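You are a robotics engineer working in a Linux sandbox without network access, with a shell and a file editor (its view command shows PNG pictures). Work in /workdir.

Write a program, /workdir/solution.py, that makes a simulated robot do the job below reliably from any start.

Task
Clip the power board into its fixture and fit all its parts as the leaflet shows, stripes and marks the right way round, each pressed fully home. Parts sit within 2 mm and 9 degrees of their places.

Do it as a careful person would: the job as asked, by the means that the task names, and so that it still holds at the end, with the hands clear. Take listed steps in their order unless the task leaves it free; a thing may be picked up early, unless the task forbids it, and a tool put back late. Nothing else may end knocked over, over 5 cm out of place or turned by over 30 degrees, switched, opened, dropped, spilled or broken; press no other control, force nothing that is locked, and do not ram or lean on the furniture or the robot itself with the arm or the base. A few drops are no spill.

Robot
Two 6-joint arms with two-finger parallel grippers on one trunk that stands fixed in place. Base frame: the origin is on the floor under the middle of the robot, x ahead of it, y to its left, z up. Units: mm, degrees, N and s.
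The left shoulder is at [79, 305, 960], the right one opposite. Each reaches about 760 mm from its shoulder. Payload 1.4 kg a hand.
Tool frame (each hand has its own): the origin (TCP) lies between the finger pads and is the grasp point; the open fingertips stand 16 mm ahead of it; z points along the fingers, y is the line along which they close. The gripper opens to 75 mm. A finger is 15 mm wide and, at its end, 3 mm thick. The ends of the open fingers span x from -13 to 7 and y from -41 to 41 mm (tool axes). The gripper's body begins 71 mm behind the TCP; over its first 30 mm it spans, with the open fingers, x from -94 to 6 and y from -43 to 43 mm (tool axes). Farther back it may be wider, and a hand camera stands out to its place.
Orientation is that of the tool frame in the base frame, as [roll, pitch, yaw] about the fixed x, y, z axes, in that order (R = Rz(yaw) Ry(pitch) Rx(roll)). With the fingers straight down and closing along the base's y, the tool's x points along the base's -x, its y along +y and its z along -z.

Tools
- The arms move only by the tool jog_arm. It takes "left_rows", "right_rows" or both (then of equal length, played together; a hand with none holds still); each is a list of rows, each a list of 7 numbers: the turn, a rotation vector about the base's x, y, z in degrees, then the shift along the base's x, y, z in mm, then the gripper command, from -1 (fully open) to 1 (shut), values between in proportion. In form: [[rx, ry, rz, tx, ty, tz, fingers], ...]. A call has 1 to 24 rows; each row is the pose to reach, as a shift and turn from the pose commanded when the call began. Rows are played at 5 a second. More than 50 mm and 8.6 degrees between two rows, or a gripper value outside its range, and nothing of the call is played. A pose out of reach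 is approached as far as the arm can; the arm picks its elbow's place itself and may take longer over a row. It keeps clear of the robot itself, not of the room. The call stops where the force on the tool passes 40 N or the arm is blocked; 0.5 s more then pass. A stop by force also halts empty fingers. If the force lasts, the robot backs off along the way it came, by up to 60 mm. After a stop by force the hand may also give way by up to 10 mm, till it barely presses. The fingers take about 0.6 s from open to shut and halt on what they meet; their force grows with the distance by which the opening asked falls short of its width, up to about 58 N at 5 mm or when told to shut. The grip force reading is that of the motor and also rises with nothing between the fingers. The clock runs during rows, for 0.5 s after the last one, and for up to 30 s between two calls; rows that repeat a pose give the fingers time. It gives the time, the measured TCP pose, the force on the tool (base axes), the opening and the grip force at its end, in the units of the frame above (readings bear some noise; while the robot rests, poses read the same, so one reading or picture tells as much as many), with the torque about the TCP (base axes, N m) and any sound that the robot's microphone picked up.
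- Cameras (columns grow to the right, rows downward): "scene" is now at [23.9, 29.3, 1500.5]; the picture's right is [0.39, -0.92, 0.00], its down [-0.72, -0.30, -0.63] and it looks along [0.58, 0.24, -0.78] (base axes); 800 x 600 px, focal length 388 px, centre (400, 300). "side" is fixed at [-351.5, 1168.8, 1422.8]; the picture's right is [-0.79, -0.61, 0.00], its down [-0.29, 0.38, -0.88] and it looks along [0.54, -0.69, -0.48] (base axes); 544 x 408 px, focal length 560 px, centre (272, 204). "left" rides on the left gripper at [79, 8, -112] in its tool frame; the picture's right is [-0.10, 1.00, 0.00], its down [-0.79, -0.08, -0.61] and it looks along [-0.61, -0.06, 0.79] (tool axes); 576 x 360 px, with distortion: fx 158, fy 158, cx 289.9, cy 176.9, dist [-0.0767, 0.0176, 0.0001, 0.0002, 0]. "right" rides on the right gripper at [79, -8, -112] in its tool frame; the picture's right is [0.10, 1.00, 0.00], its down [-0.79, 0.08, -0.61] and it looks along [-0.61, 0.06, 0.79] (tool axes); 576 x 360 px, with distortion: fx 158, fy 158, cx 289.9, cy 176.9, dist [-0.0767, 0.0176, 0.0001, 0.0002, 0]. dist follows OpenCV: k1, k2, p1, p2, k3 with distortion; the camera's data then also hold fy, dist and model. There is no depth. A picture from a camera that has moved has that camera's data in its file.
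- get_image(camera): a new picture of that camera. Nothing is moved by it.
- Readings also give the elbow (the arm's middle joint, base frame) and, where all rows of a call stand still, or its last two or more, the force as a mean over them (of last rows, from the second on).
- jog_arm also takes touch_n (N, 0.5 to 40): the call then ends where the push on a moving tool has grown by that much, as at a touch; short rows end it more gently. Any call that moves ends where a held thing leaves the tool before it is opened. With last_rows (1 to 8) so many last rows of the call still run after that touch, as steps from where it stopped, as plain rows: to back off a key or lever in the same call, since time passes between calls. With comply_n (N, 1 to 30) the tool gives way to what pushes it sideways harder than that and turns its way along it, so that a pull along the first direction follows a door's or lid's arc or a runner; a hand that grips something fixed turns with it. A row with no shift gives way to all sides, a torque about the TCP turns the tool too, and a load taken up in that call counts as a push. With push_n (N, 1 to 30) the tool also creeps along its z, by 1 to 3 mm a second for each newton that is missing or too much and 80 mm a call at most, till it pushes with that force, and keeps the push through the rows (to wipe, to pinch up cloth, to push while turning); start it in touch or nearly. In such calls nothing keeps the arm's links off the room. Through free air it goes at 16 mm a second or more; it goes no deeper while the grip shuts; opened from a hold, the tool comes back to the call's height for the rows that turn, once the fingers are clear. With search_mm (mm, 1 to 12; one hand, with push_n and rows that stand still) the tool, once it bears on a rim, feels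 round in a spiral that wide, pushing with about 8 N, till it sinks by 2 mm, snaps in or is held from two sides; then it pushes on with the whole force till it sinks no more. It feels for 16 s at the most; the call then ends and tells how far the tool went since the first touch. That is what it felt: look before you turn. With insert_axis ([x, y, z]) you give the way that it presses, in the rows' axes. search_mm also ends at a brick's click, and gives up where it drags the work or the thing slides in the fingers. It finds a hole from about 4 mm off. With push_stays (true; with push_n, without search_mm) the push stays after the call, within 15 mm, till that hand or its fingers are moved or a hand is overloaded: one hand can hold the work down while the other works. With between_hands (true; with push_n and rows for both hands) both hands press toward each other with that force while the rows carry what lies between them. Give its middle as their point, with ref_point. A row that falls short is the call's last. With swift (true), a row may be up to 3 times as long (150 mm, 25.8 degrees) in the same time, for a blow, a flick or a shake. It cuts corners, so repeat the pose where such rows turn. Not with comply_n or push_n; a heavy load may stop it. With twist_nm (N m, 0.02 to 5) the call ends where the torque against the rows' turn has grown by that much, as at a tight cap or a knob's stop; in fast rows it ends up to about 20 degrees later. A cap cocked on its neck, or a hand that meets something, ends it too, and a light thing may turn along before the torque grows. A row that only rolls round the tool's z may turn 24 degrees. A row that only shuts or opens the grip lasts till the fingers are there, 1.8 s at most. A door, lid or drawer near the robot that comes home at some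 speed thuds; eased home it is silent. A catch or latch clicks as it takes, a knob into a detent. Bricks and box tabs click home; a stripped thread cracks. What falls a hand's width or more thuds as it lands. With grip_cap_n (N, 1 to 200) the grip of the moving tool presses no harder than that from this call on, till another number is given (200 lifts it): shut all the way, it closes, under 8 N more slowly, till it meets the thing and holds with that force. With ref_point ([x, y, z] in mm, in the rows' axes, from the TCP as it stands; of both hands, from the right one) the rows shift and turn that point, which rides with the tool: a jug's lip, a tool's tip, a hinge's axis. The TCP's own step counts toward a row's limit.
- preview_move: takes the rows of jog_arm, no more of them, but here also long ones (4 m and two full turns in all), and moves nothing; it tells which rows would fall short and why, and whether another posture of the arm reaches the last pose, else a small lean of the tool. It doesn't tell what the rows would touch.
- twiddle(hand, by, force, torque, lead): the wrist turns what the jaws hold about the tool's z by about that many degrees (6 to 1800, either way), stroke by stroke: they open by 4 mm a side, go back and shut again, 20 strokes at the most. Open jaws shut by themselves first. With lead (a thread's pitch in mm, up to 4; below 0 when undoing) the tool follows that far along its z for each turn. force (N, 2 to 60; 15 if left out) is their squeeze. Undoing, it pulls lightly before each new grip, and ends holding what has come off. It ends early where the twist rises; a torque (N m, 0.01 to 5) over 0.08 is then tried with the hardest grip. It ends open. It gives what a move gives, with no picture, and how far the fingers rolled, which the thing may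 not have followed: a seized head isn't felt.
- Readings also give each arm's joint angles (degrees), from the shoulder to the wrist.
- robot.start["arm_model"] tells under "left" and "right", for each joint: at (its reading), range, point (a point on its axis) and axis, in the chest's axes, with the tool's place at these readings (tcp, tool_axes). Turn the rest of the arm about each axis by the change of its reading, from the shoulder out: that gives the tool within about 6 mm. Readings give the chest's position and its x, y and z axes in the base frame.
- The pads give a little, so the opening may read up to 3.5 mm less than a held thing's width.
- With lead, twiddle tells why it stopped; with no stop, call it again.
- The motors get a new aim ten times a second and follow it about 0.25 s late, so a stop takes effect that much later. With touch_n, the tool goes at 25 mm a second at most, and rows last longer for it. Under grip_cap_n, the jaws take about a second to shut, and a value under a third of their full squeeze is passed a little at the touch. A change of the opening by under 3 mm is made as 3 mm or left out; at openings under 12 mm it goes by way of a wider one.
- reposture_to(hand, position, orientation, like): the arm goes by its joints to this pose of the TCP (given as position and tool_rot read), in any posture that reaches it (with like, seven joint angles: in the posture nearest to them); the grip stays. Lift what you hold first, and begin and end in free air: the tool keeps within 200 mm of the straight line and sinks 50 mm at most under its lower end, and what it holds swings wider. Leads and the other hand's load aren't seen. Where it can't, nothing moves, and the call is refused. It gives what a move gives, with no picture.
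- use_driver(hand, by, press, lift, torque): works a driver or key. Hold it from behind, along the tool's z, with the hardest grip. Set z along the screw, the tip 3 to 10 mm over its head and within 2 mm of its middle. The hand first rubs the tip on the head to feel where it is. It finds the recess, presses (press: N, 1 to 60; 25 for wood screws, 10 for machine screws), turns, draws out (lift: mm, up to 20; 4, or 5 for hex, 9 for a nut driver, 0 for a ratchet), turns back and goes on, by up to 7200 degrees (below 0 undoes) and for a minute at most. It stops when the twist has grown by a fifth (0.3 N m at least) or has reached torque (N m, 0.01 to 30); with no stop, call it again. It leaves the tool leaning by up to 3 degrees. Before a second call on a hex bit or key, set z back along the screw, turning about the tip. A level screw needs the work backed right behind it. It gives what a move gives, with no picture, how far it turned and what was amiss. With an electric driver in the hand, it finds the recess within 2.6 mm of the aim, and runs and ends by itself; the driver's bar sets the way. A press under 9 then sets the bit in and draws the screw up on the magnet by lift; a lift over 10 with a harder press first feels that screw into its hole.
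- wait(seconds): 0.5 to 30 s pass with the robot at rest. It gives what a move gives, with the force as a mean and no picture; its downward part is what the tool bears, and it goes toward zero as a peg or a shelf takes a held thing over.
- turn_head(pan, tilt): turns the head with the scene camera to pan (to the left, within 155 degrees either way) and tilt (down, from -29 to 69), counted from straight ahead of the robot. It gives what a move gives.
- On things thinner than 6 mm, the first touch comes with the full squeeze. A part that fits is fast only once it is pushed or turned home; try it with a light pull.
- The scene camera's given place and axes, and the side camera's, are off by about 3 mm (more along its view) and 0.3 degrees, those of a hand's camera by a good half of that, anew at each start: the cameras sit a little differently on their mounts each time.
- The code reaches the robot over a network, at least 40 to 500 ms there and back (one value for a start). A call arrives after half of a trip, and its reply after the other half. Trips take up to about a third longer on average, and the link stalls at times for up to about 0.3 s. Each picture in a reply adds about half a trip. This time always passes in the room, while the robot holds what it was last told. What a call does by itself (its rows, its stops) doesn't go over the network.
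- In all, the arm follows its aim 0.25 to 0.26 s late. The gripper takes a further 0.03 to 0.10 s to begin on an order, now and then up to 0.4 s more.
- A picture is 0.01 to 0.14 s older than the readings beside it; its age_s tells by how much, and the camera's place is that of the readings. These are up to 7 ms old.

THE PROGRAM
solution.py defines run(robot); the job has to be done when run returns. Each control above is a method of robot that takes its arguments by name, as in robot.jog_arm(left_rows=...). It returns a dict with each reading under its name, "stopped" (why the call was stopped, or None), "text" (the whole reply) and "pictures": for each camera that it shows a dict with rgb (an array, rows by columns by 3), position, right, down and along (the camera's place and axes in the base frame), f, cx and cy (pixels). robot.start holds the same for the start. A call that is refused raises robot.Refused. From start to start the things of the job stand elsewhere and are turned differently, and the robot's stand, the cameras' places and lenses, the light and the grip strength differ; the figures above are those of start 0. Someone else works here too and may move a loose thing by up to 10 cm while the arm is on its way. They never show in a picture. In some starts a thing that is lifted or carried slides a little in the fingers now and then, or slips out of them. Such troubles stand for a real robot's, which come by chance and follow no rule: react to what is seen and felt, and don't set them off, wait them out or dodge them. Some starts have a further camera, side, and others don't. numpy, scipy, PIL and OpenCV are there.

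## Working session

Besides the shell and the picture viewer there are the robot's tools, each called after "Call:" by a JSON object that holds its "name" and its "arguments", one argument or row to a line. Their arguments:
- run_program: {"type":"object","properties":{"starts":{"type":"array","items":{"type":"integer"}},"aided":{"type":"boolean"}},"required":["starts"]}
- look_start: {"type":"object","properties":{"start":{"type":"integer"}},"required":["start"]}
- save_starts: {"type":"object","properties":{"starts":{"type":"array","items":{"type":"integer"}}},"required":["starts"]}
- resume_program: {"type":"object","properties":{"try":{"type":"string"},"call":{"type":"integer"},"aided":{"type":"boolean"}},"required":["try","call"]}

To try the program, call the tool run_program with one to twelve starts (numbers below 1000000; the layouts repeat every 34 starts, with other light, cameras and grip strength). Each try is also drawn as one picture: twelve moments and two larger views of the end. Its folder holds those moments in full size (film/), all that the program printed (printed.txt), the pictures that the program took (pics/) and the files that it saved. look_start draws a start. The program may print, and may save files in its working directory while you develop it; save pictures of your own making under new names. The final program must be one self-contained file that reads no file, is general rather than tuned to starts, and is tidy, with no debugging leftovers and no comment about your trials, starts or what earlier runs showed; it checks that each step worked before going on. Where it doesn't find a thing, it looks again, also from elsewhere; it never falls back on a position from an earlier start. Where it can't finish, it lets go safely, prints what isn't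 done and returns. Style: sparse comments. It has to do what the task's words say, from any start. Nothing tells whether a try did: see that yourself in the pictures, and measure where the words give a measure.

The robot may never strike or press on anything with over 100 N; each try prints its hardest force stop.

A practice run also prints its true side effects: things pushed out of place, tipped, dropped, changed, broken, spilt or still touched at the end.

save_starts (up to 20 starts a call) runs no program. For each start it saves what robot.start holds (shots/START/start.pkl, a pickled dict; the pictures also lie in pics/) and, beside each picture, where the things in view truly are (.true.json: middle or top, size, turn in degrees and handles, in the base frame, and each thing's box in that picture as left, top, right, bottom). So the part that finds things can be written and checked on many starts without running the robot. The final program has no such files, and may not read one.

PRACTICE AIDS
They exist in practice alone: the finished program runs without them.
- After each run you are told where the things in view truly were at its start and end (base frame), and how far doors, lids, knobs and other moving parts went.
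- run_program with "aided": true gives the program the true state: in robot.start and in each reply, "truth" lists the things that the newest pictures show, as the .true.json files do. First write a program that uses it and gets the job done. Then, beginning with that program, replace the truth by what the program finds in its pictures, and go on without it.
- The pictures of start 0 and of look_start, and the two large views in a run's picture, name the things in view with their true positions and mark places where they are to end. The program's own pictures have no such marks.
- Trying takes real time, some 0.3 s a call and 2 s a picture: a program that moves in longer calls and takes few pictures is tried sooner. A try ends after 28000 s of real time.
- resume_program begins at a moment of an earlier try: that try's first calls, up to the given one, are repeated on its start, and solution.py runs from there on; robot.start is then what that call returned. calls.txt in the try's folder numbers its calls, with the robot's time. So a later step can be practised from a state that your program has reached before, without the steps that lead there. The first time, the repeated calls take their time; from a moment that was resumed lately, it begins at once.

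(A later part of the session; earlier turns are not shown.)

```bash
cd /workdir && cat src/a_geometry.py src/b_models.py
```

```text
"""Clips the power board into its fixture and fits its parts as the leaflet shows."""
import itertools
import math
from dataclasses import dataclass, field
from functools import cached_property, lru_cache, partial

import cv2
import numpy as np
from scipy.linalg import block_diag
from scipy.spatial import ConvexHull
from scipy.spatial.transform import Rotation

cv2.setNumThreads(1)

TABLE = 740.0
SIDE = {"left": 1, "right": -1}
OTHER = {"left": "right", "right": "left"}
UP = np.array([0.0, 0.0, 1.0])
rad, deg, norm = np.radians, np.degrees, np.linalg.norm


# ---------------------------------------------------------------- geometry

def about(axis, a):
    R, i, j = np.zeros(np.shape(a) + (3, 3)), (axis + 1) % 3, (axis + 2) % 3
    R[..., axis, axis], R[..., i, i], R[..., j, i] = 1, np.cos(a), np.sin(a)
    R[..., j, j], R[..., i, j] = R[..., i, i], -R[..., j, i]
    return R


rx, ry, rz = (partial(about, axis) for axis in range(3))


def pose(R=None, p=(0, 0, 0)):
    T = np.zeros(np.broadcast_shapes(np.shape(R)[:-2], np.shape(p)[:-1]) + (4, 4))
    T[..., :3, :3], T[..., :3, 3], T[..., 3, 3] = np.eye(3) if R is None else R, p, 1
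    return T


def inv(T):
    R = np.swapaxes(T[..., :3, :3], -1, -2)
    return pose(R, -(R @ T[..., :3, 3:])[..., 0])


def apply(T, P):
    """Points under one pose, or under each of many."""
    P = np.asarray(P, float)
    return P @ np.swapaxes(T[..., :3, :3], -1, -2) + (T[..., None, :3, 3] if T.ndim > 2 and P.ndim > 1 else T[..., :3, 3])


def shifted(T, d):
    return pose(T[..., :3, :3], T[..., :3, 3] + d)


def turned(T, R, centre):
    """A pose turned about a point."""
    return pose(R, centre - R @ centre) @ T


def rotvec(R):
    return cv2.Rodrigues(np.ascontiguousarray(R, float))[0].ravel()


def rotation(v):
    return cv2.Rodrigues(np.ascontiguousarray(v, float))[0]


def twist(v):
    return pose(rotation(v[3:]), v[:3])


def untwist(T):
    return np.r_[T[:3, 3], Rotation.from_matrix(T[:3, :3]).as_rotvec()]


def skew(p):
    return np.array([[0, -p[2], p[1]], [p[2], 0, -p[0]], [-p[1], p[0], 0]])


def adjoint(T):
    R = T[:3, :3]
    return np.block([[R, skew(T[:3, 3]) @ R], [np.zeros((3, 3)), R]])


def carried(cov, frame):
    return adjoint(frame) @ cov @ adjoint(frame).T


def spread(shift, turn, frame=np.eye(4)):
    """Covariance of a pose, from deviations (mm, degrees) in a frame that is given in the pose's own."""
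    return carried(np.diag(np.r_[np.broadcast_to(shift, 3), rad(np.broadcast_to(turn, 3))] ** 2), frame)


def unit(v):
    return np.asarray(v, float) / np.maximum(norm(v, axis=-1, keepdims=True), 1e-9)


def angle(A, B):
    return deg(np.arccos(np.clip(((A[..., :3, :3] * B[..., :3, :3]).sum((-1, -2)) - 1) / 2, -1, 1)))


def heading(T):
    return math.atan2(T[1, 0], T[0, 0])


def aim(yaw, lean, roll=0.0):
    """Tool orientation: its camera looks toward yaw, and the fingers lean that way from straight down."""
    return rz(rad(yaw)) @ rx(rad(roll)) @ ry(rad(180 - lean))


# ---------------------------------------------------------------- arm

LIMITS = rad([[-148, 173], [-88, 118], [28, 175], [-88, 88], [-88, 88], [-118, 118]])
UPPER, FORE, BEND = 264.0, math.hypot(245, 60), math.atan2(60, 245)
FLANGE = np.array([44, 0, 166.3])
LINK_MASSES = 1.2, 1.0, 0.45, 0.4, 0.6
LINK_CENTRES = (0, 0, 132), (-50, 0, 120), (0, 0, 55), (0, 0, 35), (-40, 0, -85)
GIVE = rad([0, 0.06, 0.03, 0.4, 0.3, 0.3])
BACKLASH = rad([0.19, 0.06, 0.02, 0.02, 0.05, 0.07])
FRICTION = rad([0.24, 0.84, 0.33, 0.25, 0.33, 0.3])
STIFFNESS = np.array([80.0, 80, 80, 10, 10, 10])


def links(hand, q):
    """Frames at the shoulder, the elbow, the wrist's two joints and the TCP."""
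    s, q = SIDE[hand], np.moveaxis(q, -1, 0)
    R = rz(-s * q[0])
    shoulder = pose(R @ ry(q[1]), [60, s * 300, 960] + R @ [20, 0, 0])
    elbow = shoulder @ pose(ry(q[2]), [0, 0, UPPER])
    wrist = elbow @ pose(ry(q[3]), [-60, 0, 245])
    swivel = wrist @ pose(rx(-s * q[4]), [0, 0, 74])
    R = rz(-s * q[5])
    return shoulder, elbow, wrist, swivel, swivel @ pose(R, R @ FLANGE)


def forward(hand, q):
    return links(hand, q)[-1]


def inverse(hand, T):
    """Joint angles for tool poses; out of reach, the elbow comes out beyond its limit."""
    s, R = SIDE[hand], T[..., :3, :3]
    x, y, z = np.moveaxis(T[..., :3, 3] - R @ FLANGE - (60, s * 300, 960), -1, 0)
    turn = np.arctan2(y, x)
    M = rz(-turn) @ R
    pitch = np.arctan2(M[..., 0, 2], M[..., 2, 2]) % (2 * math.pi)
    r, z = np.hypot(x, y) - 20 - 74 * np.sin(pitch), z - 74 * np.cos(pitch)
    c = np.clip((r * r + z * z - UPPER ** 2 - FORE ** 2) / (2 * UPPER * FORE), -1, 1)
    bend = np.arccos(c)
    lift = np.arctan2(r, z) - np.arctan2(FORE * np.sin(bend), UPPER + FORE * c)
    return np.stack([-s * turn, lift, bend + BEND, pitch - lift - bend - BEND,
                     s * np.arcsin(np.clip(M[..., 1, 2], -1, 1)), -s * np.arctan2(M[..., 1, 0], M[..., 1, 1])], -1)


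def slack(q):
    """Degrees to the nearest joint limit."""
    return deg(np.minimum(q - LIMITS[:, 0], LIMITS[:, 1] - q).min(-1))


def limbs(hand, q):
    """Middles of balls, about 50 mm in radius, that fill an arm from its upper half on; the last two are the hand."""
    frames = links(hand, q)
    spots = ([(0, 0, 110), (0, 0, 190)], [(0, 0, 0), (-55, 0, 60), (-60, 0, 120), (-60, 0, 180)], [(0, 0, 0)], [(0, 0, 0)],
             [(-44, 0, -90), (0, 0, -10)])
    return np.concatenate([apply(T, P) for T, P in zip(frames, spots)], -2)


def axes(hand, frames):
    """Direction of each joint's axis, and a point on it."""
    s, (shoulder, elbow, wrist, swivel, tool) = SIDE[hand], frames
    ways = [(0, 0, -s), shoulder[:3, 1], elbow[:3, 1], wrist[:3, 1], -s * swivel[:3, 0], -s * tool[:3, 2]]
    return np.array(ways), np.array([(60, s * 300, 960)] + [T[:3, 3] for T in (shoulder, elbow, wrist, swivel, swivel)])


def sag(hand, q):
    """How far the arm's weight bends each joint beyond its reading."""
    frames = links(hand, q)
    ways, points = axes(hand, frames)
    centres = np.array([apply(T, c) for T, c in zip(frames, LINK_CENTRES)])
    moments = np.cross(centres - points[:, None], -9.81e-3 * UP) * (np.arange(1, 6) >= np.arange(6)[:, None])[..., None]
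    return GIVE * np.einsum("jk,jlk,l->j", ways, moments, LINK_MASSES)


def mount(hand):
    """The hand camera in the tool frame."""
    s = SIDE[hand]
    along, right = unit([-0.6088, -0.0598 * s, 0.791]), unit([-0.0598 * s, 0.6088, 0])
    return pose(np.stack([right, np.cross(along, right), along], 1), [78.6, 7.4 * s, -112])


# ---------------------------------------------------------------- shapes of the things

# Typical colour of a face that looks up, and how far a face may depart from it.
PAINTS = {
    "white": ((190, 186, 180), 25), "black": ((34, 33, 35), 20), "metal": ((125, 125, 127), 70),
    "purple": ((62, 38, 118), 15), "brown": ((80, 46, 38), 15), "blue": ((40, 100, 175), 15),
    "green": ((50, 135, 68), 15), "orange": ((165, 80, 35), 15), "yellow": ((190, 165, 45), 15),
    "copper": ((125, 78, 45), 25), "core": ((45, 120, 72), 20), "alloy": ((130, 130, 133), 40),
    "resist": ((26, 82, 45), 25), "ink": ((170, 112, 142), 25), "brass": ((110, 90, 35), 30),
    "amber": ((200, 135, 50), 20), "frame": ((52, 50, 56), 30), "floor": ((85, 86, 86), 30),
    "rail": ((135, 135, 133), 50), "pink": ((175, 115, 130), 20), "lid": ((125, 128, 135), 40),
    "finger": ((42, 41, 42), 25), "shade": ((55, 55, 56), 40),
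}
PAINT = {name: k for k, name in enumerate(PAINTS)}
COLOURS = np.array([c for c, _ in PAINTS.values()], np.float32)
LEEWAY = np.array([d for _, d in PAINTS.values()], np.float32)
CORNERS = np.array(list(itertools.product((-1, 1), repeat=3)), float)


class Solid:
    """A box, or a cylinder along one of its axes."""

    planes = np.zeros((0, 4))

    def __init__(self, paint, x, y, z, axis=None):
        span = np.array([(-s, s) if np.isscalar(s) else s for s in (x, y, z)], float)
        self.paint, self.axis = PAINT[paint], axis
        self.centre, self.half = span.mean(1), np.abs(span[:, 1] - span[:, 0]) / 2
        self.corners = self.centre + CORNERS * self.half

    def outline(self):
        """Points whose hull is the solid."""
        if self.axis is None:
            return self.corners
        ring = [(math.cos(a), math.sin(a), end) for a in rad(np.arange(0, 360, 15)) for end in (-1, 1)]
        return self.centre + np.roll(ring, self.axis + 1, 1) * self.half

    def distance(self, P):
        d = np.abs(P - self.centre) - self.half
        if self.axis is not None:
            a, b = (self.axis + 1) % 3, (self.axis + 2) % 3
            d = np.stack([d[..., self.axis], np.hypot(P[..., a] - self.centre[a], P[..., b] - self.centre[b]) - self.half[a]], -1)
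        return norm(np.maximum(d, 0), axis=-1) + np.minimum(d.max(-1), 0)


class Wedge(Solid):
    """The hull of some points."""

    def __init__(self, paint, points):
        points = np.array(points, float)
        super().__init__(paint, *zip(points.min(0), points.max(0)))
        self.corners = points
        self.planes = np.unique(ConvexHull(points).equations.round(5), axis=0)

    def distance(self, P):
        return (P @ self.planes[:, :3].T + self.planes[:, 3]).max(-1)


def near(c, r):
    return c - r, c + r


def post(paint, x, y, r, z):
    return Solid(paint, near(x, r), near(y, r), z, 2)


class Model:
    """Solids in a thing's own frame; marks(points, normals, paints) recolours spots on them."""

    def __init__(self, solids, marks=None, ink=None):
        self.solids, self.marks, self.ink = solids, marks, ink
        corners = np.concatenate([s.corners for s in solids])
        self.box = Solid("black", *zip(corners.min(0), corners.max(0)))

    def distance(self, P):
        return np.min([s.distance(P) for s in self.solids], 0)

    @cached_property
    def hull(self):
        points = np.concatenate([s.outline() for s in self.solids])
        return points[ConvexHull(points).vertices]

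    @cached_property
    def middle(self):
        return np.average([s.centre for s in self.solids], 0, [s.half.prod() for s in self.solids])

    def resting(self, down):
        """The pose on a level with one side down and the middle over the origin."""
        R = rx(math.pi) if down[2] > 0.999 else rotation(unit(np.cross(down, -UP)) * math.acos(-down[2]))
        return pose(R, [*-(R @ self.middle)[:2], -(self.hull @ R[2]).min()])


def mark(paints, where, paint):
    paints[where] = PAINT[paint]


PIN = 5.0


def pins(places):
    return [post("metal", x, y, 0.55, (-PIN + 0.3, 0)) for x, y in places]


def capacitor(paint, r, height, pitch):
    def marks(P, N, paints):
        top = N[:, 2] > 0.9
        mark(paints, top & (np.hypot(P[:, 0], P[:, 1]) < r - 1.2), "lid")
        mark(paints, top & (P[:, 0] < -0.45 * r), "white")
        mark(paints, (P[:, 0] < -0.86 * r) & (np.abs(N[:, 2]) < 0.5), "white")
    return Model([post(paint, 0, 0, r, (0, height))] + pins([(-pitch / 2, 0), (pitch / 2, 0)]), marks)


def terminal(paint, ways):
    xs = 10.0 * (np.arange(ways) - (ways - 1) / 2)

    def marks(P, N, paints):
        off = np.abs(P[:, :1] - xs).min(1)
        mark(paints, (N[:, 2] > 0.9) & (np.hypot(off, P[:, 1]) < 3.2) & (P[:, 2] < 18.2), "black")
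        mark(paints, (N[:, 1] < -0.9) & (off < 2.8) & (np.abs(P[:, 2] - 6.5) < 3.2), "black")
    screws = [post("metal", x, 0, 2.2, (17, 18.6)) for x in xs]
    return Model([Solid(paint, 5 * ways, 7, (0, 18))] + screws + pins([(x, 0) for x in xs]), marks)


def header():
    def marks(P, N, paints):
        mark(paints, (N[:, 2] > 0.9) & (np.abs(P[:, 0]) < 4.4) & (np.abs(P[:, 1]) < 10.4), "black")
    return Model([Solid("white", 6, 12, (0, 15)), Solid("white", (6, 8), 4, (7, 14))] + pins([(0, -6), (0, 6)]), marks)


def relay():
    def marks(P, N, paints):
        top = (N[:, 2] > 0.9) & (np.abs(P[:, 1]) < 5.7)
        mark(paints, top & (np.abs(P[:, 0] + 11.5) < 2), "white")
        mark(paints, top & (np.abs(P[:, 0] - 2.5) < 8.5) & (np.abs(P[:, 1]) < 1.6) & (P[:, 0] % 1 < 0.45), "white")
    return Model([Solid("blue", 14.5, 6.5, (0, 20.5))] + pins([(-10, -3.75), (-10, 3.75), (10, 0)]), marks)


def choke():
    def marks(P, N, paints):
        ring = paints == PAINT["copper"]
        r = np.hypot(P[:, 0], P[:, 2] - 15)
        mark(paints, ring & (np.abs(P[:, 0]) < 0.36 * r), "core")
        mark(paints, ring & (r < 4), "black")
    return Model([Solid("white", 13, 9, (0, 2.5)), Solid("copper", 12.5, 7, near(15, 12.5), 1),
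                  Solid("white", 0.7, 7.8, (2.5, 28))] + pins(itertools.product((-9, 9), (-6, 6))), marks)


def transformer():
    def marks(P, N, paints):
        top = (N[:, 2] > 0.9) & (P[:, 2] > 31)
        mark(paints, top & (np.abs(P[:, 0]) < 15.6) & (np.abs(P[:, 1]) < 5.5), "yellow")
        mark(paints, top & (np.hypot(P[:, 0] + 18, P[:, 1] + 3.5) < 2.9), "white")
        mark(paints, (N[:, 1] < -0.9) & (np.abs(P[:, 0]) < 7) & (np.abs(P[:, 2] - 17) < 4.5), "lid")
    z = (6, 29.8)
    coil = [Solid("yellow", 14.5, 11.5, z), Solid("yellow", 9.5, 16.5, z)]
    coil += [post("yellow", x, y, 5, z) for x in (-9.5, 9.5) for y in (-11.5, 11.5)]
    legs = pins([(-12, -13), (12, -13), (-12, 13), (0, 13), (12, 13)])
    return Model([Solid("black", 21, 7.5, (0, 32)), Solid("black", 18.5, 17.5, (0, 4.5))] + coil + legs, marks)


def regulator():
    def marks(P, N, paints):
        mark(paints, (np.abs(P[:, 0]) < 16.5) & (P[:, 1] > -3.1) & (P[:, 1] < 10) & (np.abs(N[:, 2]) < 0.5), "shade")
    fins = [Solid("alloy", near(x, 0.8), (-4, 11.5), (0, 39)) for x in np.linspace(-16.2, 16.2, 7)]
    device = [Solid("black", 8, (-11.5, -6.5), (6, 26))]
    legs = pins([(-14, 3.8), (14, 3.8), (-5, -9.4), (0, -9.4), (5, -9.4)])
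    return Model([Solid("alloy", 17, (-6.5, -3), (0, 39))] + fins + device + legs, marks)


def fuse():
    def marks(P, N, paints):
        mark(paints, np.abs(P[:, 0]) > 9.5, "metal")
    return Model([Solid("white", 19, 5.1, 5.1, 0)], marks)


INK_STEP = 0.25
HOLDER = np.array([-16.0, -7.0])


def silkscreen():
    """How much white there is on the board, as a picture."""
    k = 4 / INK_STEP
    img = np.zeros((int(130 * k), int(200 * k)), np.uint8)

    def at(x, y):
        return round((x + 100) * k), round((65 - y) * k)

    def disc(x, y, r, value=255, start=0, end=360):
        cv2.ellipse(img, at(x, y), (round(r * k),) * 2, 0, start, end, value, -1)

    def patch(x, y, w, h, value=255):
        cv2.rectangle(img, at(x - w / 2, y - h / 2), at(x + w / 2, y + h / 2), value, -1)

    def text(words, x, y, w, h):
        sheet = np.zeros((90, 60 * len(words)), np.uint8)
        cv2.putText(sheet, words, (10, 70), cv2.FONT_HERSHEY_SIMPLEX, 2, 255, 8)
        u, v, du, dv = cv2.boundingRect(sheet)
        (a, b), (c, d) = at(x - w / 2, y + h / 2), at(x + w / 2, y - h / 2)
        img[b:d, a:c] = cv2.resize(sheet[v:v + dv, u:u + du], (c - a, d - b), interpolation=cv2.INTER_AREA)

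    for slot in SLOTS:
        kind, (x, y) = KINDS[slot.kind], slot.place
        w, h = kind.outline
        if kind.axis == 2:
            disc(x, y, w / 2 + 0.3)
            disc(x, y, w / 2 - 0.3, 0)
            disc(x, y, w / 2, 255, 90 + slot.turn, 270 + slot.turn)
        elif w:
            patch(x, y, w + 0.6, h + 0.6)
            patch(x, y, w - 0.6, h - 0.6, 0)
        if slot.kind == "relay":
            patch(x - w / 2 + 1.4, y, 2.8, h)
        for hole in slot.holes():
            disc(*hole, 2.4, 170)
            disc(*hole, 1.15, 0)
    patch(91, -7, 3.2, 8.2)
    disc(-5, 31, 2.2)
    for x in (-92, 92):
        disc(x, -58, 3.6, 170)
        disc(x, -58, 2.2, 0)
    cv2.fillConvexPoly(img, np.array([at(-97, 62), at(-85, 62), at(-97, 50)]), 235)
    for words, x, y, w in (("C1", -68, 52, 8.6), ("C2", -32, 52, 8.8), ("U2", 70, 52.2, 8.8), ("L1", -66.2, 6.8, 8),
                           ("C3", 31.8, 5.8, 8.8), ("C4", 56.9, 5.8, 9), ("J3", 82, 9.6, 8.2), ("F1", -16, -19, 8),
                           ("J1", -64.2, -34.2, 7.8), ("K1", -20, -34.6, 8.8), ("K2", 19, -34.6, 9), ("J2", 64, -34.2, 8),
                           ("PWR-48", -10.9, -60, 22), ("REV B", 12.3, -60, 17.4)):
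        text(words, x, y, w, 5 if len(words) == 2 else 4)
    img = cv2.resize(img, None, fx=0.25, fy=0.25, interpolation=cv2.INTER_AREA)
    return cv2.GaussianBlur(img.astype(np.float32) / 255, (0, 0), 0.8)


def board_model():
    x, y = HOLDER
    holder = [Solid("black", near(x, 22), near(y, 8), (0, 7))]
    holder += [Solid("black", near(x + s * 21, 1), near(y, 4), (7, 14)) for s in (-1, 1)]
    holder += [Solid("brass", near(x + s * 14, 3.5), near(y + t * 5.6, 0.6), (7, 19)) for s in (-1, 1) for t in (-1, 1)]
    return Model([Solid("resist", 100, 65, (-1.6, 0))] + holder, ink=silkscreen())


def fixture_model():
    def marks(P, N, paints):
        x, y = P[:, 0], P[:, 1]
        top = (N[:, 2] > 0.9) & (np.abs(P[:, 2]) < 0.1)
        mark(paints, top & (x > -117.8) & (y - 82 > 1.3 * (x + 103.3)), "yellow")
        mark(paints, top & (np.abs(x - 1.5) < 48) & (np.abs(y + 74) < 2.6), "lid")
        screw = np.hypot(np.abs(np.abs(x) - 80) - 40, np.abs(y) - 86) < 1.6
        mark(paints, screw & (N[:, 2] > 0.9), "black")
    solids = [Solid("floor", 100, 65, (-12, -10.3))]
    for s in (-1, 1):
        solids += [Solid("frame", (s * 100.5, s * 130), 90, (-12, 0)), Solid("frame", 100.5, (s * 65.5, s * 90), (-12, 0)),
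                   Solid("frame", (s * 95, s * 100.5), 65.5, (-12, -1.8)), Solid("frame", 95, (s * 60, s * 65.5), (-12, -1.8)),
                   Solid("frame", (s * 86, s * 95), (-60, -52), (-12, -1.8)), post("metal", s * 92, -58, 1.6, (-2, 1.5)),
                   Solid("rail", 130, (s * 82, s * 90), (0, 4))]
        solids += [Solid("floor", (s * 130, s * 146), near(y, 10), (-12, -9)) for y in (-60, 60)]
    return Model(solids, marks)


def clip_model():
    return Model([Solid("amber", (-7.5, 15.3), 4.9, (0.3, 3.4)), Solid("amber", (-6.5, 14.4), 2.1, (3.4, 15.5)),
                  post("metal", 0, 0, 2, (15, 16))])


# Sections of a finger: z, the x of its slanted edge, its inner and its outer face.
FINGER = (16, -5, 0, 2.9), (-8, -26.5, 0.7, 6.8), (-46, -70, 3.2, 22.3), (-52, -94, 3.2, 27), (-66, -94, 3.2, 27)
EDGE = 6.5


def leaflet_model():
    def marks(P, N, paints):
        mark(paints, (np.abs(np.abs(P[:, 0] - 52) - 80) < 52) & (np.abs(P[:, 2] - 44) < 29), "black")
    return Model([Wedge("white", [(x, y + t, z) for x in (-211, 211) for y, z in ((0, 0), (168, 255)) for t in (0, 6)])], marks)


def wing(pivot, turn):
    """A swing clip on the fixture, from open at 0 degrees to shut at 90."""
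    return pose(rz(np.sign(pivot[1]) * rad(90 + np.sign(pivot[0]) * turn)), (*pivot, 0))


@lru_cache(32)
def fingers(gap, pieces=2):
    return Model([Wedge("finger", [(x, s * (gap / 2 + y), z) for z, slant, *faces in FINGER[k:k + 2] for x in (slant, EDGE) for y in faces])
                  for s in (-1, 1) for k in range(pieces)])


@lru_cache(32)
def gripper(hand, gap, camera=True):
    y = 9 * SIDE[hand]
    body = [Solid("finger", (-94, 7), 43, (-92, -65)), post("finger", -44, 0, 29, (-200, -92))]
    stalk = [Solid("finger", (-20, 90), near(y, 10), (-130, -113)), Solid("finger", (73, 103), near(y, 12), (-139, -109))]
    return Model(fingers(gap, 4).solids + body + stalk * camera)


@lru_cache(64)
def bulk(hand, gap, leeway=0):
    """Balls (x, y, z, radius) that fill the gripper; leeway lets it swing by some degrees about the fingertips."""
    balls = []
    for z in (14.6, 11, 7, 2, -4, -11, -19, -28, -39, -54):
        slant, inner, outer = (np.interp(-z, [-f[0] for f in FINGER], [f[k] for f in FINGER]) for k in (1, 2, 3))
        r = (outer - inner) / 2
        for x in np.linspace(slant + r, EDGE - r, int((EDGE - slant) / (2.5 + 1.3 * r)) + 1):
            balls += [(x, s * (gap / 2 + inner + r), z, r + max(-0.04 * z, 0)) for s in (-1, 1)]
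    balls += [(x, y, -78, 20) for x in (-81, -56, -31, -6) for y in (-30, -10, 10, 30)]
    balls += [(-44, 0, z, 34) for z in (-110, -140, -170)] + [(x, 9 * SIDE[hand], -122, 13) for x in (0, 20, 40, 60)]
    balls = np.array(balls + [(88, 9 * SIDE[hand], -124, 19)])
    balls[:, 3] += rad(leeway) * np.hypot(balls[:, 0], balls[:, 2] - 16)
    return balls


class Pinch(Solid):
    """Two opposite faces to grip: those of a box across one axis."""

    def __init__(self, across, x, y, z):
        super().__init__("black", x, y, z)
        self.across = across


@dataclass(eq=False)
class Kind:
    """A sort of part: its outline on the board, its grips, its flattest side, and the axis that it is round about."""
    model: Model
    outline: tuple = (0, 0)
    pinches: tuple = ()
    down: tuple = (0, 0, -1)
    axis: int = None
    marked: bool = True
    makeshift: tuple = ()

    @cached_property
    def ends(self):
        box = self.model.box
        return Pinch(2 if self.axis is None else self.axis, *zip(box.centre - box.half, box.centre + box.half))

    def spins(self, step):
        return [np.eye(4)] if self.axis is None else list(pose(about(self.axis, rad(np.arange(0, 360, step)))))

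    @cached_property
    def alike(self):
        """Turns that change nothing."""
        return np.array([np.eye(4)] if self.marked else [pose(rz(a)) @ S for a in (0, math.pi) for S in self.spins(15)])

    @cached_property
    def flips(self):
        """Turns that leave the bulk as it is, but not the marks or the pins."""
        centre = pose(None, self.model.middle)
        halves = [np.eye(4)] + [pose(about(k, math.pi)) for k in (range(3) if self.axis is None else (0,))]
        turns = [centre @ H @ S @ inv(centre) for H in halves for S in self.spins(30)]
        return [T for T in turns if angle(T, self.alike).min() > 1]

    @cached_property
    def rests(self):
        """The ways in which the part can lie on a level, the likeliest first."""
        downs = []
        for down in [S[:3, :3] @ self.down for S in self.spins(45)] + [*np.eye(3), *-np.eye(3)]:
            if all((self.alike[:, :3, :3] @ other @ down).max() < 0.9 for other in downs):
                downs.append(down)
        return [self.model.resting(down) for down in downs]

    @cached_property
    def steady(self):
        """The rests on which it doesn't topple."""
        ways = rz(rad(np.arange(0, 360, 10)))[:, :, 0]
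        feet = [P[P[:, 2] < 0.6] for P in (apply(T, self.model.hull) for T in self.rests)]
        return [T for T, P in zip(self.rests, feet) if (P @ ways.T).max(0).min() > 1.5]


@dataclass
class Slot:
    kind: str
    place: tuple
    turn: int = 0

    @property
    def seat(self):
        return pose(rz(rad(self.turn)), (*self.place, 13 * (self.kind == "fuse")))

    def holes(self):
        legs = [s.centre for s in KINDS[self.kind].model.solids if s.centre[2] < -1]
        return [(rz(rad(self.turn)) @ c)[:2] + self.place for c in legs]


KINDS = {
    "header": Kind(header(), (14, 25.6), (Pinch(1, 6, 12, (0, 15)),), (0.94, 0, -0.342), makeshift=(Pinch(0, (-6, 8), 4, (7, 14)),)),
    "fuse": Kind(fuse(), (0, 0), (Pinch(1, 17, 5.1, 1.5),), axis=0, marked=False),
    "choke": Kind(choke(), (27.8, 19.6), (Pinch(1, 10, 7.5, (6, 26)), Pinch(0, 12.5, 7, (12, 18))), marked=False),
    "small capacitor": Kind(capacitor("purple", 8, 25, 7.5), (18, 18), (Pinch(1, 1.5, 8, (0, 25)),), (-1, 0, 0), 2),
    "relay": Kind(relay(), (31, 14.8), (Pinch(1, 14.5, 6.5, (0, 20.5)), Pinch(0, 14.5, 6.5, (0, 20.5)))),
    "four-way terminal": Kind(terminal("orange", 4), (41.8, 15.6), (Pinch(1, 20, 7, (0, 18)), Pinch(0, 20, 7, (0, 18))), (0, -1, 0)),
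    "three-way terminal": Kind(terminal("green", 3), (32, 15.6), (Pinch(1, 15, 7, (0, 18)), Pinch(0, 15, 7, (0, 18))), (0, -1, 0)),
    "transformer": Kind(transformer(), (43.6, 36.8), (Pinch(1, 9.5, 16.5, (6, 29)), Pinch(0, 21, 7.5, (0, 32)))),
    "regulator": Kind(regulator(), (35.8, 26), (Pinch(0, 17, (-6.5, 11.5), (0, 39)), Pinch(1, 8, 11.5, (6, 26))), (0, -1, 0)),
    "large capacitor": Kind(capacitor("brown", 12.5, 40.5, 10), (26.8, 26.8), (Pinch(1, 1.5, 12.5, (0, 40.5)),), (-1, 0, 0), 2),
}
SLOTS = [
    Slot("header", (82, -7)), Slot("fuse", tuple(HOLDER)),
    Slot("choke", (-66, -7)), Slot("small capacitor", (32, -7)), Slot("small capacitor", (57, -7), 180),
    Slot("relay", (-20, -46)), Slot("relay", (19, -46)),
    Slot("four-way terminal", (64, -46)), Slot("three-way terminal", (-64, -46)),
    Slot("transformer", (20, 35)),
    Slot("regulator", (70, 35)), Slot("large capacitor", (-32, 35)), Slot("large capacitor", (-68, 35)),
]
BOARD = Kind(board_model(), (0, 0), tuple(Pinch(axis, near(HOLDER[0], 22), near(HOLDER[1], 8), (0, 7)) for axis in (0, 1)))
LUMP = Kind(Model([post("black", 0, 0, 20, (0, 32))]))
PIVOTS = list(itertools.product((-109, 109), (-28, 28)))
FIXTURE, CLIP = fixture_model(), clip_model()
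OPEN_FIXTURE = Model(FIXTURE.solids + [Solid("amber", near(x, s.half[1]), y + np.sign(y) * np.array(near(s.centre[0], s.half[0])),
                                             near(s.centre[2], s.half[2])) for x, y in PIVOTS for s in CLIP.solids[:2]], FIXTURE.marks)
LEAFLET = leaflet_model()
PLATES = (Model([Solid("pink", 100, 90, (0, 9)), Solid("pink", (-98, -60), (-61, -43), (9, 18))]), Model([Solid("pink", 120, 32, (0, 9))]))
REST = Model([Solid("white", 75, 45, (0, 3))] + [Solid("white", (s * 63, s * 75), 45, (0, 22)) for s in (-1, 1)])
SEAT = pose(None, (0, 0, 0.9))
PLINTH = Model([Solid("black", (-75, 160), 414, (878, 895)), post("black", 0, 0, 110, (0, 880)), post("black", -46, 0, 45, (890, 1450))]
               + [post("black", 60, y, 55, (890, 1000)) for y in (-300, 300)])
```

```bash
cd /workdir && cat src/c_vision.py
```

```text
# ---------------------------------------------------------------- seeing: draw a model, compare it with a picture

def blur(img, sigma):
    return cv2.GaussianBlur(img, (0, 0), sigma).reshape(img.shape)


def grow(mask, n):
    return cv2.dilate(mask.astype(np.uint8), cv2.getStructuringElement(cv2.MORPH_ELLIPSE, (2 * n + 1,) * 2)) > 0


def fill_in(img, known, sigma=1.5):
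    """Spreads the known pixels of a picture over the rest."""
    w = known.astype(np.float32)[..., None]
    total, weight = 1e-6 * (img * w).sum((0, 1)) / max(w.sum(), 1), 1e-6
    for s, share in ((sigma, 1.0), (3 * sigma, 0.003)):
        total, weight = total + share * blur(img * w, s), weight + share * blur(w, s)
    return np.where(w > 0, img, total / weight).astype(np.float32)


class Lens:
    def __init__(self, data):
        self.f, self.centre = data["f"], np.array([data["cx"], data["cy"]]) - 0.5
        self.dist = list(data.get("dist", [0.0] * 5))
        self.height, self.width = data["rgb"].shape[:2]
        self.softness = 1.0
        grid = np.stack(np.meshgrid(np.arange(-1, self.width + 1), np.arange(-1, self.height + 1)), -1).astype(float)
        xy = (grid - self.centre) / self.f
        for _ in range(25 if any(self.dist) else 0):
            xy += 0.7 * (grid - self.pixels(xy)) / self.f
        self.slopes = xy.astype(np.float32)

    def pixels(self, xy):
        k1, k2, p1, p2 = self.dist[:4]
        x, y = xy[..., 0], xy[..., 1]
        r2 = x * x + y * y
        scale = 1 + r2 * (k1 + k2 * r2) + 2 * (p1 * y + p2 * x)
        return np.stack([x * scale + p2 * r2, y * scale + p1 * r2], -1) * self.f + self.centre

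    def project(self, P):
        return self.pixels(np.clip(P[..., :2] / np.maximum(P[..., 2:], 1.0), -4, 4))

    def rays(self, box, fine=1):
        u0, v0, u1, v1 = box
        xy = self.slopes[v0:v1 + 2, u0:u1 + 2]
        if fine > 1:
            xy = cv2.resize(xy, None, fx=fine, fy=fine, interpolation=cv2.INTER_LINEAR)
        xy = xy[fine:-fine, fine:-fine]
        return np.dstack([xy, np.ones(xy.shape[:2], np.float32)])

    def window(self, T, solid, pad):
        """The pixels that a solid may cover, with its frame T given in the camera's."""
        P = apply(T, solid.corners)
        if P[:, 2].max() < 5:
            return 0, 0, 0, 0
        if solid.half.max() > 15:
            P = (P[:, None, None] + (P[None, :, None] - P[:, None, None]) * np.linspace(0, 0.5, 5)[:, None]).reshape(-1, 3)
        uv = self.project(P)
        size = (self.width, self.height)
        lo, hi = np.clip(np.floor(uv.min(0)) - pad, 0, size), np.clip(np.ceil(uv.max(0)) + pad + 1, 0, size)
        return int(lo[0]), int(lo[1]), int(hi[0]), int(hi[1])


@dataclass
class Picture:
    lens: Lens
    rgb: np.ndarray
    camera: np.ndarray
    others: list = field(default_factory=list)

    def project(self, P):
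        return self.lens.project(apply(inv(self.camera), P))

    def ray(self, u, v):
        at = np.full((1, 1, 2), (u + 1, v + 1), np.float32)
        return self.camera[:3, :3] @ [*cv2.remap(self.lens.slopes, at, None, cv2.INTER_LINEAR, borderMode=cv2.BORDER_REPLICATE)[0, 0], 1]

    def on_level(self, u, v, z):
        d = self.ray(u, v)
        return self.camera[:3, 3] + d * (z - self.camera[2, 3]) / d[2]


def cast(lens, model, T, box, fine=1):
    """Depth, paint and normal for each ray in a window; T is the model's frame in the camera's."""
    eye = inv(T)[:3, 3].astype(np.float32)
    rays = lens.rays(box, fine) @ T[:3, :3].astype(np.float32)
    D = np.ascontiguousarray(np.moveaxis(rays, 2, 0))
    D[np.abs(D) < 1e-6] = 1e-6
    depth = np.full(D.shape[1:], np.inf, np.float32)
    which = np.zeros(D.shape[1:], np.int16)
    for k, solid in enumerate(model.solids):
        u0, v0, u1, v1 = lens.window(T, solid, 1) if depth.size > 6000 else box
        cut = np.s_[max(v0 - box[1], 0) * fine:max(v1 - box[1], 0) * fine, max(u0 - box[0], 0) * fine:max(u1 - box[0], 0) * fine]
        d, o, half = D[(slice(None),) + cut], (eye - solid.centre).astype(np.float32), solid.half.astype(np.float32)
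        enter, leave = np.float32(1), depth[cut]
        for plane in solid.planes.astype(np.float32):
            toward = np.tensordot(plane[:3], d, 1)
            t = -(plane[:3] @ eye + plane[3]) / toward
            enter, leave = np.where(toward < 0, np.maximum(enter, t), enter), np.where(toward > 0, np.minimum(leave, t), leave)
        for a in range(3) if solid.axis is None else (solid.axis,):
            mid, reach = -o[a] / d[a], half[a] / np.abs(d[a])
            enter, leave = np.maximum(enter, mid - reach), np.minimum(leave, mid + reach)
        if solid.axis is not None:
            a, b = (solid.axis + 1) % 3, (solid.axis + 2) % 3
            dd = d[a] * d[a] + d[b] * d[b]
            mid = -(o[a] * d[a] + o[b] * d[b]) / dd
            reach = np.sqrt(np.maximum(half[a] ** 2 * dd - (o[a] * d[b] - o[b] * d[a]) ** 2, 0)) / dd
            enter, leave = np.maximum(enter, mid - reach), np.minimum(leave, mid + reach)
        hit = enter < leave
        depth[cut][hit], which[cut][hit] = enter[hit], k
    return depth, which, rays, eye


class Drawing:
    """A model as a camera would see it, split into layers of one paint and one direction each."""

    def __init__(self, lens, model, T, box, fine=2):
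        depth, which, rays, eye = cast(lens, model, T, box, fine)
        h, w = depth.shape[0] // fine, depth.shape[1] // fine
        v, u = np.nonzero(np.isfinite(depth))
        k, t = which[v, u], depth[v, u]
        P = eye + rays[v, u] * t[:, None]
        centres, halves, axes, paints = (np.array([getattr(s, n) for s in model.solids], float)[k]
                                         for n in ("centre", "half", "axis", "paint"))
        rel = P - centres
        face = np.argmax(np.abs(rel) - halves, 1)
        N = np.eye(3)[face] * np.sign(rel)
        along = np.arange(3) == axes[:, None]
        curved = along.any(1) & (((np.abs(rel) - halves) * along).sum(1) < -0.01)
        N[curved] = (rel / halves * ~along)[curved]
        for n, solid in enumerate(model.solids):
            if len(solid.planes):
                N[k == n] = solid.planes[np.argmax(P[k == n] @ solid.planes[:, :3].T + solid.planes[:, 3], 1), :3]
        paints = paints.astype(int)
        if model.marks:
            model.marks(P, N, paints)
        cell = (v // fine) * w + u // fine
        cells, groups, shares = np.repeat(cell, 3), (6 * paints[:, None] + 2 * np.arange(3) + (N < 0)).ravel(), (N * N).ravel()
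        used = shares > 1e-3
        cells, groups, shares = cells[used], groups[used], shares[used]
        if model.ink is not None:
            top = (paints == PAINT["resist"]) & (N[:, 2] > 0.9)
            col, row = (P[top, 0] + 100) / INK_STEP, (65 - P[top, 1]) / INK_STEP
            ink = model.ink[np.clip(row.astype(int), 0, model.ink.shape[0] - 1), np.clip(col.astype(int), 0, model.ink.shape[1] - 1)]
            cells, groups, shares = np.r_[cells, cell[top]], np.r_[groups, np.full(len(ink), 6 * PAINT["ink"] + 4)], np.r_[shares, ink]
        present = np.bincount(groups, minlength=1) > 0
        self.groups = np.flatnonzero(present)
        n = max(len(self.groups), 1)
        layers = np.bincount(cells * n + (np.cumsum(present) - 1)[groups], shares, h * w * n) / fine ** 2
        self.layers = layers.reshape(h, w, n).astype(np.float32)
        count = np.bincount(cell, minlength=h * w).reshape(h, w)
        self.cover = (count / fine ** 2).astype(np.float32)
        self.depth = (np.bincount(cell, t, h * w).reshape(h, w) / np.maximum(count, 1)).astype(np.float32)

    def colours(self, up, ground):
        """Expected colour of each layer, lit from above (up, in the model's frame); bare alloy mirrors the ground."""
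        facing = up[self.groups % 6 // 2] * (1 - 2 * (self.groups % 2))
        mirror = (0.8 * (self.groups // 6 == PAINT["alloy"]) * np.clip(1 - 1.5 * facing, 0, 1))[:, None]
        return (COLOURS[self.groups // 6] * (0.68 + 0.32 * facing)[:, None] * (1 - mirror) + 0.85 * mirror * ground).astype(np.float32)


def nearest(picture, box):
    """Depth of the other things in a window."""
    u0, v0, u1, v1 = box
    depth = np.full((v1 - v0, u1 - u0), np.inf, np.float32)
    for model, T in picture.others:
        T = inv(picture.camera) @ T
        a0, b0, a1, b1 = picture.lens.window(T, model.box, 1)
        a0, b0, a1, b1 = max(a0, u0), max(b0, v0), min(a1, u1), min(b1, v1)
        if a0 < a1 and b0 < b1:
            cut = np.s_[b0 - v0:b1 - v0, a0 - u0:a1 - u0]
            depth[cut] = np.minimum(depth[cut], cast(picture.lens, model, T, (a0, b0, a1, b1))[0])
    return depth


def band(img, weight, scale, wide):
    """What is left of a picture between a fine and a wide blur, from the pixels that count."""
    def mean(s):
        return blur(img * weight, s) / (blur(weight, s) + 1e-4)
    return (mean(scale) if scale > 0.3 else img) - mean(wide)


HUES = (1.6 * np.eye(3) - 0.3).astype(np.float32)


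def slope(img, axis):
    return cv2.Sobel(img, -1, 1 - axis, axis, ksize=1, scale=0.5).reshape(img.shape)


class Comparison:
    """A drawing laid over a picture, with its colours adapted to the light."""

    def __init__(self, picture, model, T, scale, fine=2):
        self.lens, self.T = picture.lens, inv(picture.camera) @ T
        self.box = u0, v0, u1, v1 = self.lens.window(self.T, model.box, int(6 + 4 * scale))
        self.count = 0
        if u1 - u0 < 8 or v1 - v0 < 8:
            return
        drawing = Drawing(self.lens, model, self.T, self.box, fine)
        inside = drawing.cover > 0
        if inside.sum() < 10:
            return
        self.seen = seen = picture.rgb[v0:v1, u0:u1].astype(np.float32)
        depth = fill_in(drawing.depth[..., None], inside)[..., 0]
        free = ~grow(nearest(picture, self.box) < np.where(inside, depth, np.inf), 1 + int(scale > 1))
        soft = self.lens.softness
        ground = fill_in(seen, free & ~grow(inside, int(round(1 + soft + 1.5 * scale))), 1.5 + scale)
        layers, cover = blur(drawing.layers, soft), blur(drawing.cover, soft)[..., None]
        behind = ground * (1 - cover)
        region = free & (cover[..., 0] > 0.02)
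        self.visible = (free & inside).sum() / inside.sum()
        if region.sum() < 10:
            return
        A, b, usual = layers[region], (seen - behind)[region], drawing.colours(T[2, :3], ground[region].mean(0))
        guess = A @ usual
        usual *= np.clip((guess * b).sum() / (guess * guess).sum(), 0.5, 1.7)
        tie = (25 / LEEWAY[drawing.groups // 6]) ** 2 + (0.02 + 0.7 * scale ** 2) * (A * A).sum(0)
        self.tints = np.linalg.solve(A.T @ A + np.diag(tie), A.T @ b + tie[:, None] * usual).astype(np.float32)
        self.drawn = behind + layers @ self.tints
        self.expected = behind + layers @ usual
        self.free, self.region, self.ground, self.groups = free, region, ground, drawing.groups

        weight, wide = free.astype(np.float32)[..., None], 2.2 + 2 * scale
        self.target, source = band(seen @ HUES, weight, scale, wide), band(self.drawn @ HUES, weight, scale, wide)
        own = layers @ self.tints
        gx, gy = (band((slope(own, k) - ground * slope(cover, k)) @ HUES, weight, scale, wide) for k in (0, 1))
        strength = (gx * gx + gy * gy).sum(2)
        use = grow(inside, int(2 + scale)) & ~grow(~free, 1)
        use[:2], use[-2:], use[:, :2], use[:, -2:] = False, False, False, False
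        self.use, self.weight, self.wide = use, weight, wide
        if scale > 1.5:
            use = use & (np.add(*np.indices(use.shape)) % 2 == 0) & (np.arange(u1 - u0) % int(scale) == 0)
        if use.sum() > 3000:
            use = use & (strength > np.partition(strength[use], -3000)[-3000])
        v, u = np.nonzero(use)
        self.count = len(u)
        self.points = apply(inv(self.T), self.lens.rays(self.box)[v, u] * depth[v, u, None])
        self.source, self.slope = source[v, u], np.stack([gx[v, u], gy[v, u]], -1)
        self.whole = source

    def sample(self, T):
        uv = (self.lens.project(apply(T, self.points)) - self.box[:2]).astype(np.float32)
        return cv2.remap(self.target, uv[None, :, 0], uv[None, :, 1], cv2.INTER_CUBIC, borderMode=cv2.BORDER_REPLICATE)[0]

    def refine(self, prior, information, rounds=5):
        """Moves the model to fit; prior is its expected frame in the camera's."""
        T = self.T
        base = self.lens.project(apply(T, self.points))
        steps = np.r_[[0.05] * 3, [0.001] * 3]
        flow = np.stack([self.lens.project(apply(T @ twist(d), self.points)) - base for d in np.diag(steps)], -1) / steps
        J = np.einsum("ncu,nup->ncp", self.slope, flow)
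        contrast = (self.slope ** 2).sum((1, 2))
        level = 0.5 * np.percentile(contrast, 80) + 4
        for _ in range(rounds):
            r = self.sample(T) - self.source
            miss = (r * r).sum(1)
            w = 1 / (contrast + level) / (1 + miss / (2.5 * np.median(miss) + 0.3 * contrast + 10))
            w *= min(1.0, 600 / len(w)) ** 0.5 / 0.6
            Jw = (J * w[:, None, None]).reshape(-1, 6)
            H = Jw.T @ J.reshape(-1, 6)
            step = -np.linalg.solve(H + information, Jw.T @ r.ravel() + information @ untwist(inv(prior) @ T))
            T = T @ twist(step)
        return T, H

    def verdict(self):
        """How well the edges match, how much they explain, and how much better than bare ground the colours do."""
        seen, drawn, expected = (band(img @ HUES, self.weight, 0.7, self.wide)[self.use][None] for img in (self.seen, self.drawn, self.expected))
        match = (seen * drawn).sum() / math.sqrt((seen * seen).sum() * (drawn * drawn).sum() + 1e-6)
        gain = sum((2 * squash(seen) * squash(img) - squash(img) ** 2).sum() for img in (drawn, expected)) / 2
        seen, expected, ground = (shades(blur(img, 1))[self.region] for img in (self.seen, self.expected, self.ground))
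        return match, gain, 1 - ((seen - expected) ** 2).sum() / (max(((img - ground) ** 2).sum() for img in (seen, expected)) + 1)


@dataclass
class Estimate:
    T: np.ndarray
    cov: np.ndarray
    match: float = 0.0
    gain: float = 0.0
    presence: float = 0.0
    last: Comparison = None


def fit(picture, model, T, cov, scales=(1.5, 0.7, 0, 0), start=None):
    """The pose of a model that best explains a picture, given a pose T that is known with covariance cov."""
    information, prior = np.linalg.inv(cov), inv(picture.camera) @ T
    result = Estimate(T if start is None else start, cov)
    for scale in scales:
        comparison = Comparison(picture, model, result.T, scale, 1 if scale > 1 else 2)
        if comparison.count < 12:
            return Estimate(T, cov)
        found, H = comparison.refine(prior, information)
        result = Estimate(picture.camera @ found, np.linalg.inv(H + information))
    return Estimate(result.T, result.cov, *comparison.verdict(), comparison)


def squash(img):
    return img / np.sqrt((img * img).sum(2, keepdims=True) + 150)


def shades(rgb):
    """Two channels of hue, which light and shadow leave alone, and a weak one of brightness."""
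    r, g, b = np.moveaxis(np.asarray(rgb, np.float32), -1, 0)
    total = np.maximum(r + g + b, 0) + 45
    return np.stack([230 * (r - g) / total, 135 * (r + g - 2 * b) / total, 32 * np.log(total)], -1)


class Search:
    """Tries many poses of a thing around one place in a picture."""

    def __init__(self, picture, place, size, reach):
        self.picture, self.lens = picture, picture.lens
        centre = apply(inv(picture.camera), place)
        self.box = u0, v0, u1, v1 = self.lens.window(pose(None, centre), Solid("black", *[size + reach] * 2, min(size / 3, 15)), 6)
        self.usable = min(u1 - u0, v1 - v0) > 16
        if not self.usable:
            return
        per_mm = self.lens.f / centre[2]
        self.scale = np.clip(min(0.05 * size, 4) * per_mm, 0.4, 4)
        self.reach = int(reach * per_mm) + 1
        seen = picture.rgb[v0:v1, u0:u1].astype(np.float32)
        free = ~grow(nearest(picture, self.box) < centre[2] + size / 2, 1)
        self.ground = np.median(seen[free] if free.any() else seen.reshape(-1, 3), 0)
        self.light = np.clip(self.ground.sum() / 280, 0.6, 1.2)
        free = free.astype(np.float32)[..., None]
        self.wide = 2.2 + 2 * self.scale
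        self.pad = int(size * per_mm)
        pad = ((self.pad,) * 2,) * 2
        self.target = np.pad(squash(band(shades(seen), free, self.scale, self.wide)) * free, pad + ((0, 0),))
        self.free = np.pad(free[..., 0], pad)

    def score(self, model, T):
        """How much of the picture the model explains near T, and the pose shifted along the level to where it does."""
        C = inv(self.picture.camera) @ T
        box = u0, v0, u1, v1 = self.lens.window(C, model.box, int(self.wide))
        corner, size = np.array([u0 - self.box[0], v0 - self.box[1]]) + self.pad, np.array([u1 - u0, v1 - v0])
        lo, hi = np.maximum(corner - self.reach, 0), np.minimum(corner + size + self.reach, self.free.shape[::-1])
        cut = np.s_[lo[1]:hi[1], lo[0]:hi[0]]
        if size.min() < 6 or (hi - lo < size).any():
            return -1e9, T
        drawing = Drawing(self.lens, model, C, box, 1)
        if not len(drawing.groups):
            return -1e9, T
        drawn = drawing.layers @ drawing.colours(T[2, :3], self.ground / self.light) * self.light + (1 - drawing.cover[..., None]) * self.ground
        drawn = shades(blur(drawn, self.lens.softness))
        template = squash(blur(drawn, self.scale) - blur(drawn, self.wide))
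        template *= grow(drawing.cover > 0, 2)[..., None]
        gain = 2 * cv2.matchTemplate(self.target[cut], template, cv2.TM_CCORR)
        gain -= 0.8 * cv2.matchTemplate(self.free[cut], (template * template).sum(2), cv2.TM_CCORR)
        _, best, _, spot = cv2.minMaxLoc(gain)
        middle = apply(T, model.middle)
        uv = self.picture.project(middle) + spot + lo - corner
        return best, shifted(T, self.picture.on_level(*uv, middle[2]) - middle)

    def climb(self, model, gain, T, axes):
        """Turns a pose about some of the world's axes as long as that helps."""
        for step in rad((12, 12, 6)):
            for axis in axes:
                tries = [self.score(model, turned(T, about(axis, a), apply(T, model.middle))) for a in (-step, step)]
                gain, T = max([(gain, T)] + tries, key=lambda g: g[0])
        return gain, T

    def best(self, model, poses, keep):
        """The best poses that differ from each other."""
        found = []
        for gain, T in sorted((self.score(model, T) for T in poses) if self.usable else [], key=lambda g: -g[0]):
            if gain > 0 and len(found) < keep and all(angle(T, other) > 35 for _, other in found):
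                found.append((gain, T))
        return found


def lying(rests, place, level, step=20):
    """Poses of a thing at rest on a level."""
    return [pose(rz(yaw), [*place[:2], level]) @ rest for rest in rests for yaw in rad(np.arange(0, 360, step))]
```

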